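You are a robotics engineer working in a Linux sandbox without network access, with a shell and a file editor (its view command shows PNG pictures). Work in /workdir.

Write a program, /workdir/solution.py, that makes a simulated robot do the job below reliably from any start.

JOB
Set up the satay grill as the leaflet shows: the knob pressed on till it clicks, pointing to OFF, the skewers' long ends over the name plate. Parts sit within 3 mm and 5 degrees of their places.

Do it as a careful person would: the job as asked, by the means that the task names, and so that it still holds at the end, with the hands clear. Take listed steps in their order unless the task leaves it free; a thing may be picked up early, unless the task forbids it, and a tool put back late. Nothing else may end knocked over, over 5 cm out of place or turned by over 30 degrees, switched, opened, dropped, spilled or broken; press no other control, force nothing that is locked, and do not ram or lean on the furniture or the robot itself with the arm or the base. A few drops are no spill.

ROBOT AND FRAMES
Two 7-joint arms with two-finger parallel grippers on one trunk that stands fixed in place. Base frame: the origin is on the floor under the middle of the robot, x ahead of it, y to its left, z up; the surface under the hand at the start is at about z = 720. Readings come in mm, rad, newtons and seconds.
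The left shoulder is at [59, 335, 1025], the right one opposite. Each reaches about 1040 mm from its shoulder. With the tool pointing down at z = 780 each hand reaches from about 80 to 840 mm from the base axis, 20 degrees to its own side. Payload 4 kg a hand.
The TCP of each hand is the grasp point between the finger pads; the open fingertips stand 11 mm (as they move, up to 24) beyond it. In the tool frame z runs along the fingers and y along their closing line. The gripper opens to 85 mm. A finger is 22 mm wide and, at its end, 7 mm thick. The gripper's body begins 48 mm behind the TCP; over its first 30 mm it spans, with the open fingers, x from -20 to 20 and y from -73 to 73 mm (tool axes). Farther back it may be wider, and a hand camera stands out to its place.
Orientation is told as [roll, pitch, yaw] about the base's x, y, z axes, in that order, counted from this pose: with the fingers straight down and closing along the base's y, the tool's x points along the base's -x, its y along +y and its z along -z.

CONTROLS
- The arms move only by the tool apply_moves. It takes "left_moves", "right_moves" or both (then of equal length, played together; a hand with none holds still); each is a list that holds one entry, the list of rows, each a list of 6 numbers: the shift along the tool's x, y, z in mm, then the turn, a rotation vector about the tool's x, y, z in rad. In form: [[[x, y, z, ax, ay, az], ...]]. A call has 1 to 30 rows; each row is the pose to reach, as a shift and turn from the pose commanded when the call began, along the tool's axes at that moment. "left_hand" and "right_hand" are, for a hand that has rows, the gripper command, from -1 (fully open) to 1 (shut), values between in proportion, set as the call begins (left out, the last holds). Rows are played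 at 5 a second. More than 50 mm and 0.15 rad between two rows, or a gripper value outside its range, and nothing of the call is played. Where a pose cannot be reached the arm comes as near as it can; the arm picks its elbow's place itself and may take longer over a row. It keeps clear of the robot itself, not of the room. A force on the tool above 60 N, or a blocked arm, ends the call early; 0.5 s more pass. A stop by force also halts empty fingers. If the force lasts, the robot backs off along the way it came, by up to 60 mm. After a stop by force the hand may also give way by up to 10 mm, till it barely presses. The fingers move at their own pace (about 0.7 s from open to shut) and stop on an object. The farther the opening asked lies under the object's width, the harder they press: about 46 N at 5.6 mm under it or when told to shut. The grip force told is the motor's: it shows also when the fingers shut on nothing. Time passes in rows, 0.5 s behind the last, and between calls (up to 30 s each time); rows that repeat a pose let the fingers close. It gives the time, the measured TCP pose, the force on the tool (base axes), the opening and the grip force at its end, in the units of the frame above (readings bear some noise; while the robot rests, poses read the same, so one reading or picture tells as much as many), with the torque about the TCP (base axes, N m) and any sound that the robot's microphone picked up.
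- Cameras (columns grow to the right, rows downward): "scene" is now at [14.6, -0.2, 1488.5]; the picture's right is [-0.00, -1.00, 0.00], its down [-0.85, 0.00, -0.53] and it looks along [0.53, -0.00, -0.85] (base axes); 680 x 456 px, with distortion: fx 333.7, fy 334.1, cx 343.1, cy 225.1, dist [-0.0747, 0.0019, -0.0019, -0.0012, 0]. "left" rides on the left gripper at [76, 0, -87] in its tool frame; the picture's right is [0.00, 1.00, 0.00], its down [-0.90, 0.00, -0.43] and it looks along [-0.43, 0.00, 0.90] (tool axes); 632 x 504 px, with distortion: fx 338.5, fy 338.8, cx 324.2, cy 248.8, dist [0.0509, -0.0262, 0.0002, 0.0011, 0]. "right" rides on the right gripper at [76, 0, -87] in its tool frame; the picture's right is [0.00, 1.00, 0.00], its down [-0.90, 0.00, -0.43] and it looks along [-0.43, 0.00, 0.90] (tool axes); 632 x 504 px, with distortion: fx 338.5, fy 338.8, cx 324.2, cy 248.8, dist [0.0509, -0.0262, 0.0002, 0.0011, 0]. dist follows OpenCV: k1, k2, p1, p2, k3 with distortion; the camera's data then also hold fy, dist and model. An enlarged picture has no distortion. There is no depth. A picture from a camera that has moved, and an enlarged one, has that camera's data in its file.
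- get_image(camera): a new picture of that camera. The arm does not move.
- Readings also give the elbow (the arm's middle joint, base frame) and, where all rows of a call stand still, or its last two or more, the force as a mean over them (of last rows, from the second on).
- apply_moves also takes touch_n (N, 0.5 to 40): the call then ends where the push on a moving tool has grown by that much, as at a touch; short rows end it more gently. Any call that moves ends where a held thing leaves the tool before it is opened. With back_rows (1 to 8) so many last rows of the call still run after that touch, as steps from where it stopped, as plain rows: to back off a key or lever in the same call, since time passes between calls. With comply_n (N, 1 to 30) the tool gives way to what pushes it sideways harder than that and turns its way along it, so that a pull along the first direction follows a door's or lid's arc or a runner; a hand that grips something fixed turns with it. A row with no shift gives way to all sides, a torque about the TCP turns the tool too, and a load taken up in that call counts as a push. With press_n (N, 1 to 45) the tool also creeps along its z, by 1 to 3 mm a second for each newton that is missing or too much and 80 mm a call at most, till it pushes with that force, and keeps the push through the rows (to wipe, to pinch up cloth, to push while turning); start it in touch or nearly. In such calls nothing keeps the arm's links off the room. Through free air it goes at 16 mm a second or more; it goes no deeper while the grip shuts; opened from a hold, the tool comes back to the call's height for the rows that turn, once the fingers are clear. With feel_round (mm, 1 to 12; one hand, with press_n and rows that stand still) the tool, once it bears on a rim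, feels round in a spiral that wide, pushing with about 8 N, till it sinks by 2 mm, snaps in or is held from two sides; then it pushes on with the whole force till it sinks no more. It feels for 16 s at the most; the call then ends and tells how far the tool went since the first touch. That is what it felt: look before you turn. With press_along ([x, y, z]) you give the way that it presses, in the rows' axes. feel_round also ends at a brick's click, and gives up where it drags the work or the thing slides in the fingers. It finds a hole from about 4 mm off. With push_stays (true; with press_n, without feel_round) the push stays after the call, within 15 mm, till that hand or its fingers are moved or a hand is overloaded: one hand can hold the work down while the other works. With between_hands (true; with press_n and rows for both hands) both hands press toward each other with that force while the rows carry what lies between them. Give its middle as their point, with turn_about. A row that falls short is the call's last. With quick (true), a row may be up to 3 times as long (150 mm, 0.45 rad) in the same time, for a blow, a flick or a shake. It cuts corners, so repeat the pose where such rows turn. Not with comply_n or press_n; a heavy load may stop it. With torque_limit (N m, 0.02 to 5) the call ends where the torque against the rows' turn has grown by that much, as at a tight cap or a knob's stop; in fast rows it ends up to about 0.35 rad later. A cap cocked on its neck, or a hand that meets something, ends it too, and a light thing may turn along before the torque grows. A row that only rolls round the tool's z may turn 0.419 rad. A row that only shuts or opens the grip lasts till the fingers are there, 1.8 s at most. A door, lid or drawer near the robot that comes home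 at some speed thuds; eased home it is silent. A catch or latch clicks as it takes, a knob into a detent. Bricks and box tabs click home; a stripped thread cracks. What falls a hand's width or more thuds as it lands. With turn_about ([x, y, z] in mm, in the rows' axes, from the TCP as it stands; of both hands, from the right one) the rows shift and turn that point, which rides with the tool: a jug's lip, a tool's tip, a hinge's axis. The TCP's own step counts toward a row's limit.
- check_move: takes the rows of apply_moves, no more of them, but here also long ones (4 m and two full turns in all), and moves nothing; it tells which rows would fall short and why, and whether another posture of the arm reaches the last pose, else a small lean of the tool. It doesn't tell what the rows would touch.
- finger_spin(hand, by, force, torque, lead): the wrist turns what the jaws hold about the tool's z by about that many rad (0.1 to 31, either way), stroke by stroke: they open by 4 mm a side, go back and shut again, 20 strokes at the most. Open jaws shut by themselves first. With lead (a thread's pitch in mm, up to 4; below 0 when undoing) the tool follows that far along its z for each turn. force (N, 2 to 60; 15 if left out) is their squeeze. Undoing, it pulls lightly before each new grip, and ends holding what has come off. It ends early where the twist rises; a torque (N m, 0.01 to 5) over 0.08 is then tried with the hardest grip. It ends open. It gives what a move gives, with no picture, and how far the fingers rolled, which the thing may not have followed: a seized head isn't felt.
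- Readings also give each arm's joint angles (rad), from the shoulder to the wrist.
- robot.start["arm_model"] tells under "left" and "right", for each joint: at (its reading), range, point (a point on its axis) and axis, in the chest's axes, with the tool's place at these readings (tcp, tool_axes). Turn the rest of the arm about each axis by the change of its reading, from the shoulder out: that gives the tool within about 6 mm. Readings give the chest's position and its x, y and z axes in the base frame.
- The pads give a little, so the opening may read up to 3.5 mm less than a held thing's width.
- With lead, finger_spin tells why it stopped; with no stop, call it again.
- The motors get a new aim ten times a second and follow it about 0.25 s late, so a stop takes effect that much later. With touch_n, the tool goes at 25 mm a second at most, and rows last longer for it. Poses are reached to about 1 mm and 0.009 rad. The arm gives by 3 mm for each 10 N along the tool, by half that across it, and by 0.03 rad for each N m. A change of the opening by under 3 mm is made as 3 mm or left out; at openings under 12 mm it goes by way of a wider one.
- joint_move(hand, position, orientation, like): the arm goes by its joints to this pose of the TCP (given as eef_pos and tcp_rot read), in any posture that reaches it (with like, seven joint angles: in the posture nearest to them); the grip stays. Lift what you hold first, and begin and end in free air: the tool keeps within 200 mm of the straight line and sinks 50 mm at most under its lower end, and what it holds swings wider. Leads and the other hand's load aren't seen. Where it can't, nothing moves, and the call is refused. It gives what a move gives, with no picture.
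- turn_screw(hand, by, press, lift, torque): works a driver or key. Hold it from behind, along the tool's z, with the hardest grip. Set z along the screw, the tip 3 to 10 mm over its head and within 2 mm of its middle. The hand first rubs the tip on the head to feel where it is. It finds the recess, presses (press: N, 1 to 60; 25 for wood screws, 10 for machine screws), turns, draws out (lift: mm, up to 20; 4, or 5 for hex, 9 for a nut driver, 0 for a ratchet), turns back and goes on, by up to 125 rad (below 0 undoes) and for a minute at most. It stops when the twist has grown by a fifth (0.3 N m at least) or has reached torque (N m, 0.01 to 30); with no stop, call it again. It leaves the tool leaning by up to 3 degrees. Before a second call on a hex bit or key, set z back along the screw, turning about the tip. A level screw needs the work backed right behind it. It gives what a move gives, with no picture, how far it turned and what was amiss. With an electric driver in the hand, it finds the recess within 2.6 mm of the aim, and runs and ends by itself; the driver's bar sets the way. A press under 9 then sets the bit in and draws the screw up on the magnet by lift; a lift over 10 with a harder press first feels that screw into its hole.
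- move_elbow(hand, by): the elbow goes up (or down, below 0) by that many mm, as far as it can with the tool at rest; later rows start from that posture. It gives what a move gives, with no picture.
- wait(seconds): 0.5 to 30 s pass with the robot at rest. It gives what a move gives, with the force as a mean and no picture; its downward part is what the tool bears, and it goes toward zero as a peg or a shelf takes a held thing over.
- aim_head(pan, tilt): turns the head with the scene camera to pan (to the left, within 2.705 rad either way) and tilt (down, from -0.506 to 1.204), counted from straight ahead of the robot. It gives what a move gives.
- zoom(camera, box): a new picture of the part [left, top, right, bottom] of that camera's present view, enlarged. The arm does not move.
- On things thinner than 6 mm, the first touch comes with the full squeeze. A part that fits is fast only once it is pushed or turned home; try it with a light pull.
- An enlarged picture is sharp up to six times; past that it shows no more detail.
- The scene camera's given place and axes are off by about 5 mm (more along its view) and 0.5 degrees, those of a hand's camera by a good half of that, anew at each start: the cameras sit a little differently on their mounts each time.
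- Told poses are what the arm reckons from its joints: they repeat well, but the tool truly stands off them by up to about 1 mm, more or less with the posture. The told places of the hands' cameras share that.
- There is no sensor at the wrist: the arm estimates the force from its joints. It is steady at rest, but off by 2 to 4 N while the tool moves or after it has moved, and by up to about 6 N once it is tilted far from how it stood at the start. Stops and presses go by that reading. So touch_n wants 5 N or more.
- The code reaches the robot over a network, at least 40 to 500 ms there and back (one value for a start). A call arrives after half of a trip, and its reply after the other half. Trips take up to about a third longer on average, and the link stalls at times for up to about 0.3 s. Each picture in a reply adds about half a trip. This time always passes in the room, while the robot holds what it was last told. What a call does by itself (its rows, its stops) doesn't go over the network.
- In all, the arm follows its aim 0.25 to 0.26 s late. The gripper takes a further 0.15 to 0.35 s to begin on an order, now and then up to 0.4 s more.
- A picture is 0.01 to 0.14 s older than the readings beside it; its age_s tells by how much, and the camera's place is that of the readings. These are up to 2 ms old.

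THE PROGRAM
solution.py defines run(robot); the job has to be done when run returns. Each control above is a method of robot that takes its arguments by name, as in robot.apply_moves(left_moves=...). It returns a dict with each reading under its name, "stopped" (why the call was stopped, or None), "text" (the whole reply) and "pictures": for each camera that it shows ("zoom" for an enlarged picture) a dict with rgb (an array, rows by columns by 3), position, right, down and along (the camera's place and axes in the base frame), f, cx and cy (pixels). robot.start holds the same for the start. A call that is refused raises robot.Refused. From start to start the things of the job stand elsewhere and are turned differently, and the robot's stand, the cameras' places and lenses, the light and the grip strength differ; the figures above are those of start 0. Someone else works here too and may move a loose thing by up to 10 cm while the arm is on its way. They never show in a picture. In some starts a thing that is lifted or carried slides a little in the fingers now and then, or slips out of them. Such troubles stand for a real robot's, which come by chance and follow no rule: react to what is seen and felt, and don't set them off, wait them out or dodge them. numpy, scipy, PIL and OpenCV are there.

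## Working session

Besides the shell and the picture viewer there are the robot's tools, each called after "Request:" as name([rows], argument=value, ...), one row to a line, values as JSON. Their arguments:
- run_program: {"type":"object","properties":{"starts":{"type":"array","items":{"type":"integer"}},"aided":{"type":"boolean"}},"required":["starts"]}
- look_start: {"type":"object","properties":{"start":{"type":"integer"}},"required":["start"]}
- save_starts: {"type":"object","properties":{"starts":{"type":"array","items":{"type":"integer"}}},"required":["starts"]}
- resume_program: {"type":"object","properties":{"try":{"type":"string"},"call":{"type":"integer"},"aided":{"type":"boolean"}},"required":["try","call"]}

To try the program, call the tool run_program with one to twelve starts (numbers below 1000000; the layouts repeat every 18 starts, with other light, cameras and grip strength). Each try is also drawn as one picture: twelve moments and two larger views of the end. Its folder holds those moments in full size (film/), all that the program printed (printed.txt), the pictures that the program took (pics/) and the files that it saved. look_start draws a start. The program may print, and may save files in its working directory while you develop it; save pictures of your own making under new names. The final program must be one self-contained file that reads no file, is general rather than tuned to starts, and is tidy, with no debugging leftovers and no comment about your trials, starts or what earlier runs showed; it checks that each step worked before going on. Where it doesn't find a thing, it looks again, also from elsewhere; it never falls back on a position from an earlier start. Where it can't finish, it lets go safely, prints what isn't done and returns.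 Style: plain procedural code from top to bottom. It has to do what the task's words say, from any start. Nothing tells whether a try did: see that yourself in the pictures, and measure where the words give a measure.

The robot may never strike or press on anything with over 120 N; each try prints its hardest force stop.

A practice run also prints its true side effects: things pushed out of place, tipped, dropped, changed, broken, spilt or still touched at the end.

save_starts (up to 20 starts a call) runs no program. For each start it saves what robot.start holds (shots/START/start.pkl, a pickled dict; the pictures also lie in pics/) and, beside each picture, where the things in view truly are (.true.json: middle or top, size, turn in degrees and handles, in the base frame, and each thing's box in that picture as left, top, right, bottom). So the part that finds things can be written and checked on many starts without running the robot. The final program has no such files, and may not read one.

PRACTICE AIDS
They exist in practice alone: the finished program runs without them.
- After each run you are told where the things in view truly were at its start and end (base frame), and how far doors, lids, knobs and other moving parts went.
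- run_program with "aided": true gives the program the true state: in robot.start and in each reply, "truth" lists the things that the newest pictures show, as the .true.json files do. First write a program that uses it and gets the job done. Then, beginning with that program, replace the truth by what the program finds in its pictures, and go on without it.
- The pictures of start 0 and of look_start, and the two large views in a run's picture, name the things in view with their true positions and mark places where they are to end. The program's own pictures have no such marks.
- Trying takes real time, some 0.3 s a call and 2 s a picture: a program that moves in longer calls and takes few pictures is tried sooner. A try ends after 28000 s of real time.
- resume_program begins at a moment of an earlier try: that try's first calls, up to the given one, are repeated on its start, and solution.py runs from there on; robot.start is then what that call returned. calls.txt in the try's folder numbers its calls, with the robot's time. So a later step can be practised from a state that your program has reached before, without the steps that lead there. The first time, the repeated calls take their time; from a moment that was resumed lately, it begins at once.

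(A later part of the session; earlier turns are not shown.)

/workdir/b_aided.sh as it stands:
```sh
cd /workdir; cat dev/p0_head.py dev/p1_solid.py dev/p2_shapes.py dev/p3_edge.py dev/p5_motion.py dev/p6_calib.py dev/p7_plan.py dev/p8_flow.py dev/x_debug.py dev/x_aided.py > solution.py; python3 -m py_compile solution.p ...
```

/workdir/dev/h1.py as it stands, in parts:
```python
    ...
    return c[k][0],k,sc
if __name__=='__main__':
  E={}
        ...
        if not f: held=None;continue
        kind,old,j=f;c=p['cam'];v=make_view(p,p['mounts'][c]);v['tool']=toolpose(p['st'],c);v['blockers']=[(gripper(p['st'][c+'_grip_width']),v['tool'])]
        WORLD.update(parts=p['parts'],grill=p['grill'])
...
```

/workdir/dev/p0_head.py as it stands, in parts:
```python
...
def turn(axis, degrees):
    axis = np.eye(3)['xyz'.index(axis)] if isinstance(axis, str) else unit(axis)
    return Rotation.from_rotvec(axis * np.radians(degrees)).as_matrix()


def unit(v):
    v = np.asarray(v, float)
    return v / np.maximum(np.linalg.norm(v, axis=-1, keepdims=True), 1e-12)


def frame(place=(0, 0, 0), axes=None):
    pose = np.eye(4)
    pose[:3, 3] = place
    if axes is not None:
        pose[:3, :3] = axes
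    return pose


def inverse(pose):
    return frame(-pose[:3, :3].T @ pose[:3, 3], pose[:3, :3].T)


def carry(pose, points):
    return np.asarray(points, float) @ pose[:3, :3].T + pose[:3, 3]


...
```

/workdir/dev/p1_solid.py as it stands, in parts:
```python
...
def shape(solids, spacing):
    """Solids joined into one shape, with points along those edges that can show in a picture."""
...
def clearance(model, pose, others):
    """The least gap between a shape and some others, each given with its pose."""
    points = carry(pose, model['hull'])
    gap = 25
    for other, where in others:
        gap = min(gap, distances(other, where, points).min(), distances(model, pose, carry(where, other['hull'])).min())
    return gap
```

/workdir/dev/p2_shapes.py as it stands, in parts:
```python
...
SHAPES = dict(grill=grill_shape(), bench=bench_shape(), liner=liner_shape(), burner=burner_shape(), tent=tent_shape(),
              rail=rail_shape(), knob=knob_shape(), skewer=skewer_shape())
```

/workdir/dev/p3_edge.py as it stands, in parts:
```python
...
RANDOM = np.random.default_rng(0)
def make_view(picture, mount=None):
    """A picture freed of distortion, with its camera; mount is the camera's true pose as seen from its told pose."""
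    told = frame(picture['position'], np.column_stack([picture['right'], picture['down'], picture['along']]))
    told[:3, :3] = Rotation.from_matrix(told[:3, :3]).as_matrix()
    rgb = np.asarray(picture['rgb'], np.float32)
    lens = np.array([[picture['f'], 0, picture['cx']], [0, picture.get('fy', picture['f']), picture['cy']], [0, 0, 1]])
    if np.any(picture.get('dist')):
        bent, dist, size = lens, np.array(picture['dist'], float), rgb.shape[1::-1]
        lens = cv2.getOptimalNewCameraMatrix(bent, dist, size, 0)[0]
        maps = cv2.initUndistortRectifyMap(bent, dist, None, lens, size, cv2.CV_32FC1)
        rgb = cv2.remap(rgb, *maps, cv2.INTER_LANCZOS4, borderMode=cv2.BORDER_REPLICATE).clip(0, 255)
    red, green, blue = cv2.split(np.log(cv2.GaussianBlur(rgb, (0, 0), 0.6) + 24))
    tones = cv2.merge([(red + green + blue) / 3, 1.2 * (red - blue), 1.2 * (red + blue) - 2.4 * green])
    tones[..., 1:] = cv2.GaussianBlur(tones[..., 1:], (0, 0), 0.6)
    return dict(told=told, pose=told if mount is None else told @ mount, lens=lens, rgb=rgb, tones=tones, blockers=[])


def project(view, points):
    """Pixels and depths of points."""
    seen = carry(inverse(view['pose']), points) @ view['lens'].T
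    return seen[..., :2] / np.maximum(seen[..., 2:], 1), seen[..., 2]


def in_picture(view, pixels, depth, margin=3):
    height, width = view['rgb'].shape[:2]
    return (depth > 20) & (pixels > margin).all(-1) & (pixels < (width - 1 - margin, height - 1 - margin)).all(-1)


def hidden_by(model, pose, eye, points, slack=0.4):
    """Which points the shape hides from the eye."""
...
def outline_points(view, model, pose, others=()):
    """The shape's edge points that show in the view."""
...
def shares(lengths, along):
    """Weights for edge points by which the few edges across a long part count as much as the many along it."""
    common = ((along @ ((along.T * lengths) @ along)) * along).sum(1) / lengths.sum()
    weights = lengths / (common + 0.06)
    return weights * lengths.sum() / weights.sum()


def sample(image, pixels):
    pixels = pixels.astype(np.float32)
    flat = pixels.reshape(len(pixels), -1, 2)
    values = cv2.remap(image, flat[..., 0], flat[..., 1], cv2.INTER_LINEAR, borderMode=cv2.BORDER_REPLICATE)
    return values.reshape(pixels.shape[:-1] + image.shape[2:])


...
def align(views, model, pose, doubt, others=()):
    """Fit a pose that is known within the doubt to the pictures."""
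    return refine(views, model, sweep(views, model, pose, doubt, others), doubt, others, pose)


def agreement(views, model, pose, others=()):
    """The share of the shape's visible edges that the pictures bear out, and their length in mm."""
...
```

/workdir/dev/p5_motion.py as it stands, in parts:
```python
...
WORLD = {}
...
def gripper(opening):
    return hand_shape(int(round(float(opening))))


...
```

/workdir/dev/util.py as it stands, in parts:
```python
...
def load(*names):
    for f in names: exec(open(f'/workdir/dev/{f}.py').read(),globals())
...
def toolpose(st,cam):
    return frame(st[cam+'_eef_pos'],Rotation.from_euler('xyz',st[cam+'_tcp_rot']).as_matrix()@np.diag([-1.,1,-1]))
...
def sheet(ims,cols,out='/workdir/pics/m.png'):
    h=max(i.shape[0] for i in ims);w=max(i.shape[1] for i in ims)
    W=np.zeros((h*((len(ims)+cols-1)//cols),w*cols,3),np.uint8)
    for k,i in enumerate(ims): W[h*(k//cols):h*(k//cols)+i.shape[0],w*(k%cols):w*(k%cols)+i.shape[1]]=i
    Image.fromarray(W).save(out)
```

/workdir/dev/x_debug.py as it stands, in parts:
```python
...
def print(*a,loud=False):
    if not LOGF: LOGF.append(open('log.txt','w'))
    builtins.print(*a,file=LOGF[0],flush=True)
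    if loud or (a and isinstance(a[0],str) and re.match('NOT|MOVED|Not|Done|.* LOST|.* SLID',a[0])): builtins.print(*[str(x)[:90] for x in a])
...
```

View /workdir/pics/m.png

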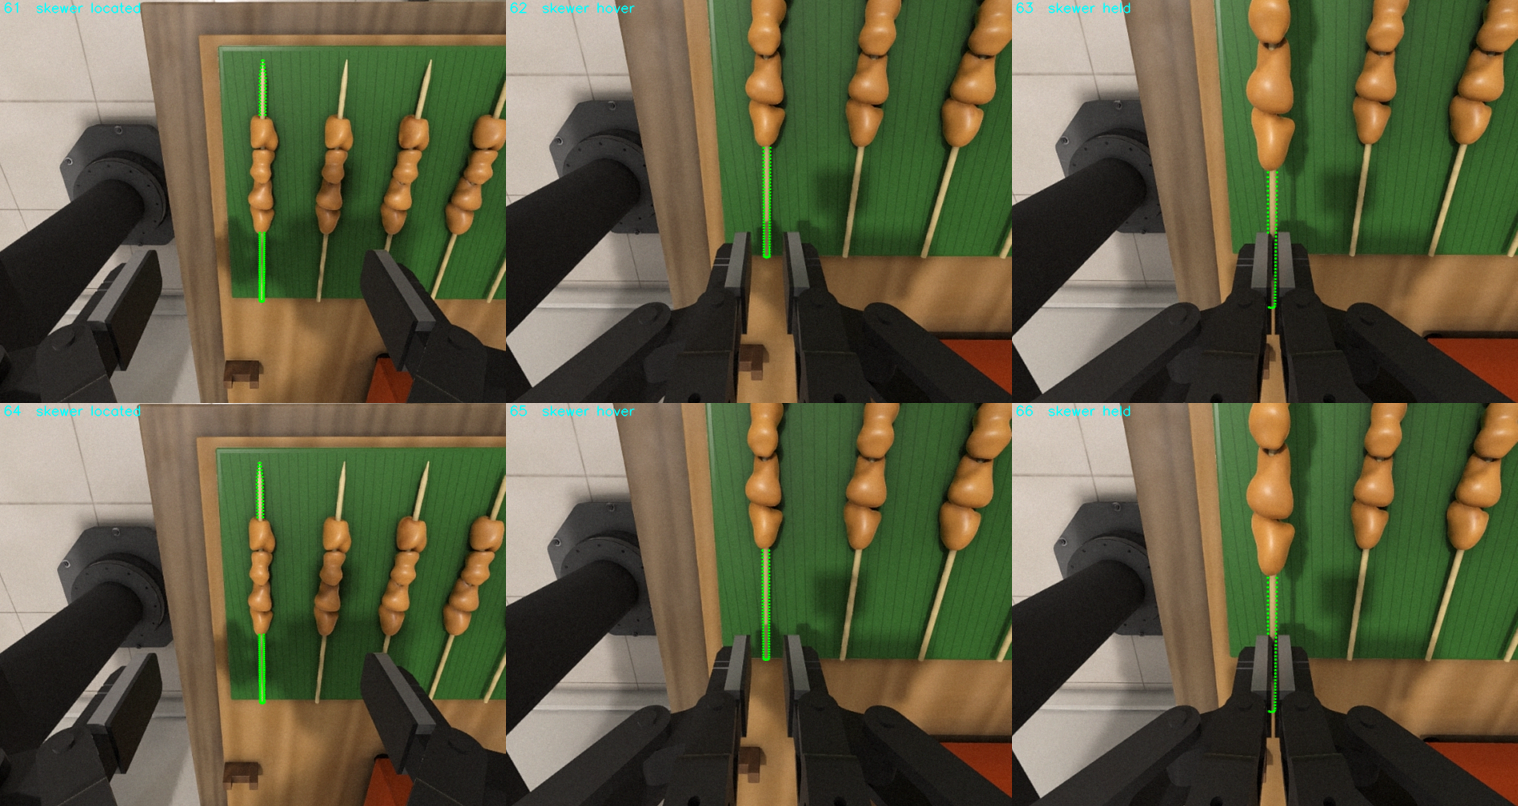

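```bash
cd /workdir; cat > dev/s0.py <<'E'
exec(open('/workdir/dev/util.py').read());load('p0_head','p1_solid','p2_shapes','p3_edge','p5_motion')
import glob
np.set_printoptions(suppress=True,linewidth=200,precision=2)
P=dict(board=[(x,y,0) for x in(-200,-170,-130,-90) for y in(185,170,-140)],table=[(x,y,-15) for x in(-240,-230,140) for y in(-60,100,300)],platter=[(x,y,4) for x in(-150,-100,-50,0,50) for y in(230,300,380)])
Q=dict(liner=[(x,y,1.5) for x in(-70,0,70) for y in(-20,20)],burner=[(x,3,7.4) for x in range(-110,100,17)],tent=[(x,y,7) for x in(-25,0,25) for y in(-28,28)],rail=[(x,0,26) for x in range(-76,77,38)]+[(x,0,12) for x in range(-95,96,19)],knob=[(0,12,13),(0,-12,13),(-8,0,28)],skewer=[(x,0,4) for x in(-30,-10,10,28)])
for run in sorted(glob.glob('/workdir/runs/010_*')):
    L=pickle.load(open(run+'/log.pkl','rb'));G=L[20]['grill'];parts=L[20]['parts'];M=L[20]['mounts'];WORLD.update(parts=parts,grill=G)
    for c in('left','right'):
        D={}
        for p in L[:20]:
            if p['cam']!=c: continue
            v=make_view(p,M[c]);bl=[(gripper(85),toolpose(p['st'],c)),(SHAPES['grill'],G)]
            for k,X in [(k,carry(G,x)) for k,x in P.items()]+[(q['kind'],carry(q['pose'],Q[q['kind']])) for q in parts]+[('stick',carry(q['pose'],[(60,0,0),(90,0,0),(-55,0,0)])) for q in parts if q['kind']=='skewer']+[('finger',carry(bl[0][1],[(0,60,-40),(0,-60,-40)]))]:
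                u,d=project(v,X);ok=in_picture(v,u,d)
                if k!='finger':
                    for m,T in bl: ok&=~hidden_by(m,T,v['pose'][:3,3],X)
                if ok.any(): D.setdefault(k,[]).append(sample(v['tones'],u[ok][:,None])[:,0])
        for k,x in D.items():
            x=np.concatenate(x);P.get(k);globals().setdefault('A',{}).setdefault(k,[]).append(np.percentile(x,[10,50,90],axis=0).T.ravel())
for k,a in A.items(): a=np.array(a);print(k.ljust(8),'min',a.min(0),'\n         max',a.max(0))
E
export OMP_NUM_THREADS=1 OPENBLAS_NUM_THREADS=1; time python3 dev/s0.py
```

```text
board    min [ 4.37  4.71  4.89  0.44  0.53  0.6  -0.25 -0.21 -0.16] 
         max [ 4.87  5.11  5.27  0.66  0.77  0.83 -0.1  -0.08 -0.04]
table    min [ 4.35  4.57  4.89 -0.03  0.24  0.29 -0.12 -0.1  -0.07] 
         max [ 4.62  4.89  5.26  0.44  0.52  0.57 -0.01  0.02  0.04]
platter  min [ 4.24  4.52  4.66 -0.07 -0.05 -0.01 -1.08 -0.92 -0.82] 
         max [ 4.76  4.86  5.    0.21  0.24  0.26 -0.93 -0.79 -0.66]
burner   min [ 4.85  5.2   5.4  -0.08 -0.07 -0.05 -0.07 -0.06 -0.03] 
         max [5.09 5.4  5.61 0.08 0.15 0.21 0.02 0.03 0.04]
rail     min [ 4.46  5.09  5.46 -0.09 -0.07  0.04 -0.08 -0.06 -0.02] 
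         max [4.78 5.39 5.63 0.07 0.17 0.46 0.02 0.03 0.05]
skewer   min [ 4.74  5.04  5.12  0.62  0.71  0.83 -0.33 -0.28 -0.22] 
         max [ 5.    5.25  5.36  0.82  0.95  1.09 -0.14 -0.09 -0.04]
stick    min [ 4.86  5.04  5.2   0.22  0.25  0.31 -0.49 -0.38 -0.31] 
         max [ 5.3   5.4   5.51  0.39  0.43  0.5  -0.3  -0.25 -0.21]
finger   min [ 3.6   3.83  3.99 -0.1  -0.07 -0.05 -0.08 -0.06 -0.04] 
         max [3.87 4.05 4.48 0.09 0.14 0.16 0.02 0.04 0.05]
tent     min [ 4.14  4.53  4.74 -0.07 -0.05 -0.02 -0.09 -0.07 -0.05] 
         max [4.6  4.86 5.13 0.2  0.24 0.26 0.03 0.05 0.06]
knob     min [ 3.62  3.89  4.05 -0.12 -0.1  -0.08 -0.08 -0.05 -0.03] 
         max [4.03 4.37 5.31 0.12 0.13 0.19 0.04 0.06 0.07]
liner    min [ 4.92  5.01  5.09 -0.08 -0.08 -0.08 -0.08 -0.07 -0.06] 
         max [5.44 5.44 5.49 0.19 0.24 0.25 0.03 0.03 0.03]
real	0m3.977s
user	0m4.527s
sys	0m0.479s
```

```bash
cd /workdir; python3 - <<'E'
s=open('dev/p3_edge.py').read()
s=s.replace("""    return dict(told=told,""","""    grey = np.abs(tones[..., 1:]).max(-1) < 0.22
    if grey.mean() > 0.01:
        tones[..., 1:] -= np.median(tones[grey, 1:], axis=0)
    return dict(told=told,""")
open('dev/p3_edge.py','w').write(s)
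E
cat > dev/p4_search.py <<'E'


# ---------------------------------------------------------------- searching pictures for things

# The middle and the spread of each paint, as brightness, red against blue, and purple against green.
PAINTS = dict(steel=((4.95, 0.03, 0), (1.1, 0.22, 0.2)), black=((3.8, 0, 0), (0.75, 0.22, 0.2)), white=((5.5, 0, 0), (0.7, 0.3, 0.25)),
              brass=((5.0, 1.3, -0.55), (0.8, 0.6, 0.4)), red=((4.7, 1.2, 0.65), (0.8, 0.65, 0.45)),
              meat=((5.1, 0.9, -0.18), (0.65, 0.3, 0.25)), bamboo=((5.3, 0.35, -0.35), (0.6, 0.28, 0.25)))


@functools.lru_cache(maxsize=None)
def cues(kind):
    """What shows of a shape from above: pairs of points along its edges, and each paint's points with their weight."""
    model, choice = SHAPES[kind], np.random.default_rng(1).choice
    above = dict(pose=frame((0, 0, 500), turn('x', 180)), lens=np.array([[1, 0, 9], [0, 1, 9], [0, 0, 1]]), rgb=np.zeros((19, 19)), blockers=[])
    index = outline_points(above, model, np.eye(4))
    weights = np.cumsum(shares(model['length'][index], unit(model['along'][index, :2])))
    index = index[np.searchsorted(weights, (np.arange(72) + 0.5) / 72 * weights[-1])]
    solids = sorted((s for s in model['solids'] if s['paint']), key=lambda s: s['corners'][:, 2].max())
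    labels = np.zeros((1000, 1000), np.uint8)
    for k, solid in enumerate(solids):
        cv2.fillConvexPoly(labels, cv2.convexHull(np.rint(2 * solid['corners'][:, :2] + 500).astype(np.int32)), k + 1)
    heights, paints = np.array([0] + [s['corners'][:, 2].mean() for s in solids]), {}
    for paint in sorted({s['paint'] for s in solids}):
        area = np.isin(labels, [k + 1 for k, s in enumerate(solids) if s['paint'] == paint]).astype(np.uint8)
        rows, columns = np.nonzero(cv2.erode(area, np.ones((4, 4), np.uint8)))
        some = choice(len(rows), 8 + int(len(rows) ** 0.3))
        paints[paint] = np.c_[columns[some] / 2 - 250, rows[some] / 2 - 250, heights[labels[rows[some], columns[some]]]], len(rows) ** 0.25
    return (model['points'][index], model['points'][index] + 0.5 * model['along'][index]), paints


def open_area(view, others):
    """1 for the pixels that neither the hand nor one of the other things covers."""
    mask = np.ones(view['rgb'].shape[:2], np.float32)
    for model, pose in [*view['blockers'], *others]:
        for solid in model['solids']:
            pixels, depth = project(view, carry(pose, solid['corners']))
            if depth.min() > 10:
                cv2.fillConvexPoly(mask, cv2.convexHull(np.rint(pixels).astype(np.int32)), 0)
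    return mask


def paint_map(view, paint):
    middle, spread = np.float32(PAINTS[paint])
    return 1 / (1 + (((view['tones'] - middle) / spread) ** 2).sum(-1) ** 2)


def edge_map(view, blur):
    """The picture's edges as blurred vectors of their doubled direction, at most 1 long."""
    across, down = [cv2.Sobel(view['tones'], cv2.CV_32F, dx, 1 - dx) / 8 for dx in (1, 0)]
    field = cv2.merge([(down ** 2 - across ** 2).sum(-1), -2 * (across * down).sum(-1)])
    field = cv2.GaussianBlur(field / (np.linalg.norm(field, axis=-1, keepdims=True) + 0.04 ** 2), (0, 0), blur) * np.hypot(1, 0.7 * blur)
    return field / np.maximum(np.linalg.norm(field, axis=-1, keepdims=True), 1)


def lookup(view, image, poses, points):
    """For points of a shape in many poses: their pixels, and the image's values there (0 outside)."""
    camera = (view['lens'] @ inverse(view['pose'])[:3] @ poses).astype(np.float32)
    seen = camera[..., :3] @ points.T.astype(np.float32) + camera[..., 3:]
    columns, rows = [seen[:, k] / np.maximum(seen[:, 2], 1) for k in (0, 1)]
    return columns + 1j * rows, None if image is None else cv2.remap(image, columns, rows, cv2.INTER_LINEAR)


def paint_shares(views, masks, kind, poses):
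    """For many poses: how well the pictures show the shape's paints where they should be."""
    total = weights = 0
    for paint, (points, weight) in cues(kind)[1].items():
        sums = 0
        for view, mask in zip(views, masks):
            image = cv2.merge([paint_map(view, paint) * mask, mask])
            sums += np.concatenate([lookup(view, image, poses[k:k + 8000], points)[1].mean(1) for k in range(0, len(poses), 8000)])
        total, weights = total + weight * (sums[:, 0] + 0.05) / np.maximum(sums[:, 1] + 0.1, 0.6), weights + weight
    return total / weights


def merits(views, masks, kind, poses, blur):
    """For many poses: how well edges and paints fit the pictures; the blur is in mm."""
    found = seen = 0
    for view, mask in zip(views, masks):
        scale = view['lens'][0, 0] / np.linalg.norm(poses[:, :3, 3] - view['pose'][:3, 3], axis=1).mean()
        image = np.dstack([edge_map(view, max(blur * scale, 0.7)) * mask[..., None], mask])
        (pixels, values), (beside, _) = [lookup(view, each, poses, points) for each, points in zip((image, None), cues(kind)[0])]
        doubled = (beside - pixels) ** 2
        found += (np.maximum(values[..., 0] * doubled.real + values[..., 1] * doubled.imag, 0) / (np.abs(doubled) + 1e-9)).mean(1)
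        seen += values[..., 2].mean(1)
    return (0.2 + found / np.maximum(seen, 0.6)) * paint_shares(views, masks, kind, poses)


def distinct(kind, poses, scores, count):
    """The best poses, leaving out those much like a better one."""
    kept, order = [], np.argsort(-scores)
    fold = 2 if kind in SYMMETRIC else 1
    headings = np.exp(1j * fold * np.arctan2(poses[:, 1, 0], poses[:, 0, 0]))
    while len(order) and len(kept) < count:
        kept.append(order[0])
        apart = np.linalg.norm(poses[order, :2, 3] - poses[order[0], :2, 3], axis=1) > 15
        order = order[apart | (np.abs(headings[order] - headings[order[0]]) > 0.6)]
    return poses[kept]


def anneal(views, masks, kind, poses, spread):
    """Improve each pose by ever smaller random steps (mm, degrees) about the shape's middle; also gives their merits."""
    middle = frame(SHAPES[kind]['box'].mean(0))
    for size in (1, 0.8, 0.6, 0.4, 0.25, 0.15):
        steps = size * RANDOM.normal(size=(len(poses), 160, 6)) * spread
        steps[:, 0] = 0
        tries = np.repeat(poses @ middle, 160, axis=0)
        tries[:, :3, 3] += steps[..., :3].reshape(-1, 3)
        tries[:, :3, :3] = Rotation.from_rotvec(np.radians(steps[..., 3:].reshape(-1, 3))).as_matrix() @ tries[:, :3, :3]
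        tries = tries @ inverse(middle)
        scores = merits(views, masks, kind, tries, 2.5 * size).reshape(len(poses), -1)
        poses = tries.reshape(len(poses), -1, 4, 4)[np.arange(len(poses)), scores.argmax(1)]
    return poses, scores.max(1)


def likeness(views, kind, pose, others):
    """How surely the pictures show the shape in this pose, from 0 to 1."""
    edges, length = agreement(views, SHAPES[kind], pose, others)
    paint = paint_shares(views, [open_area(view, ()) for view in views], kind, pose[None])[0]
    return edges * paint * min(1, length / 80)


def search(views, kind, places, others, covered, count=1):
    """Fits of the shape, lying level at any of the places or tilted near them, as (likeness, pose), the best first.
    The other things may hide it; the pixels of the covered ones are left out."""
    model, masks = SHAPES[kind], [open_area(view, covered) for view in views]
    yaws = np.arange(0, 180 if kind in SYMMETRIC else 360, min(30, 600 / model['radius']))
    poses = np.tile([frame(axes=turn('z', yaw)) for yaw in yaws], (len(places), 1, 1))
    poses[:, :3, 3] = np.repeat(places, len(yaws), axis=0)
    poses = poses[np.argsort(-paint_shares(views, masks, kind, poses))[:12000]]
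    poses = distinct(kind, poses, merits(views, masks, kind, poses, 3), 12 + 4 * count)
    swing = 250 / model['radius']
    level = distinct(kind, *anneal(views, masks, kind, poses, (3, 3, 0, 0, 0, swing)), 1 + 2 * count)
    tilted = distinct(kind, *anneal(views, masks, kind, level, (4, 4, 4, 3 + swing, 3 + swing, swing)), count)
    fits = []
    for poses, doubt, handicap in ((level, LEVEL, 0), (tilted, TILTED, 0.06)):
        for pose in poses:
            pose = align(views, model, pose, doubt, others)
            fits.append((likeness(views, kind, pose, others) - handicap, pose))
    result = []
    for score, pose in sorted(fits, key=lambda fit: -fit[0]):
        if clearance(model, pose, [(model, better) for _, better in result]) > -1 and all(np.linalg.norm(pose[:3, 3] - better[:3, 3]) > 12 for _, better in result):
            result.append((score, pose))
    return result[:count]


SYMMETRIC = ('liner', 'tent', 'rail')
LEVEL = (2, 2, 0.7, 0.3, 0.3, 1.5)
TILTED = (2, 2, 2.5, 3, 3, 2)
E
cat > dev/s1.py <<'E'
exec(open('/workdir/dev/util.py').read());load('p0_head','p1_solid','p2_shapes','p3_edge','p4_search','p5_motion')
import glob
np.set_printoptions(suppress=True,linewidth=200,precision=2)
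def hv(p,M):
    c=p['cam'];v=make_view(p,M.get(c))
    if c!='scene': v['tool']=toolpose(p['st'],c);v['blockers']=[(gripper(p['st'][c+'_grip_width']),v['tool'])]
    return v
if __name__=='__main__':
    L=pickle.load(open('/workdir/runs/010_start0/log.pkl','rb'));M=L[20]['mounts'];ims=[]
    for i in(0,17,10):
        v=hv(L[i],M)
        for ps in(('steel','black','white'),('red','brass','meat')): ims.append((np.dstack([paint_map(v,p) for p in ps])*255).astype(np.uint8))
        e=edge_map(v,2);ims.append((np.dstack([e*.5+.5,np.linalg.norm(e,axis=-1)])*255*open_area(v,[])[...,None]).astype(np.uint8))
    sheet([cv2.resize(i,None,fx=.75,fy=.75) for i in ims],3)
E
export OMP_NUM_THREADS=1 OPENBLAS_NUM_THREADS=1; python3 dev/s1.py
```

```text
(no output)
```

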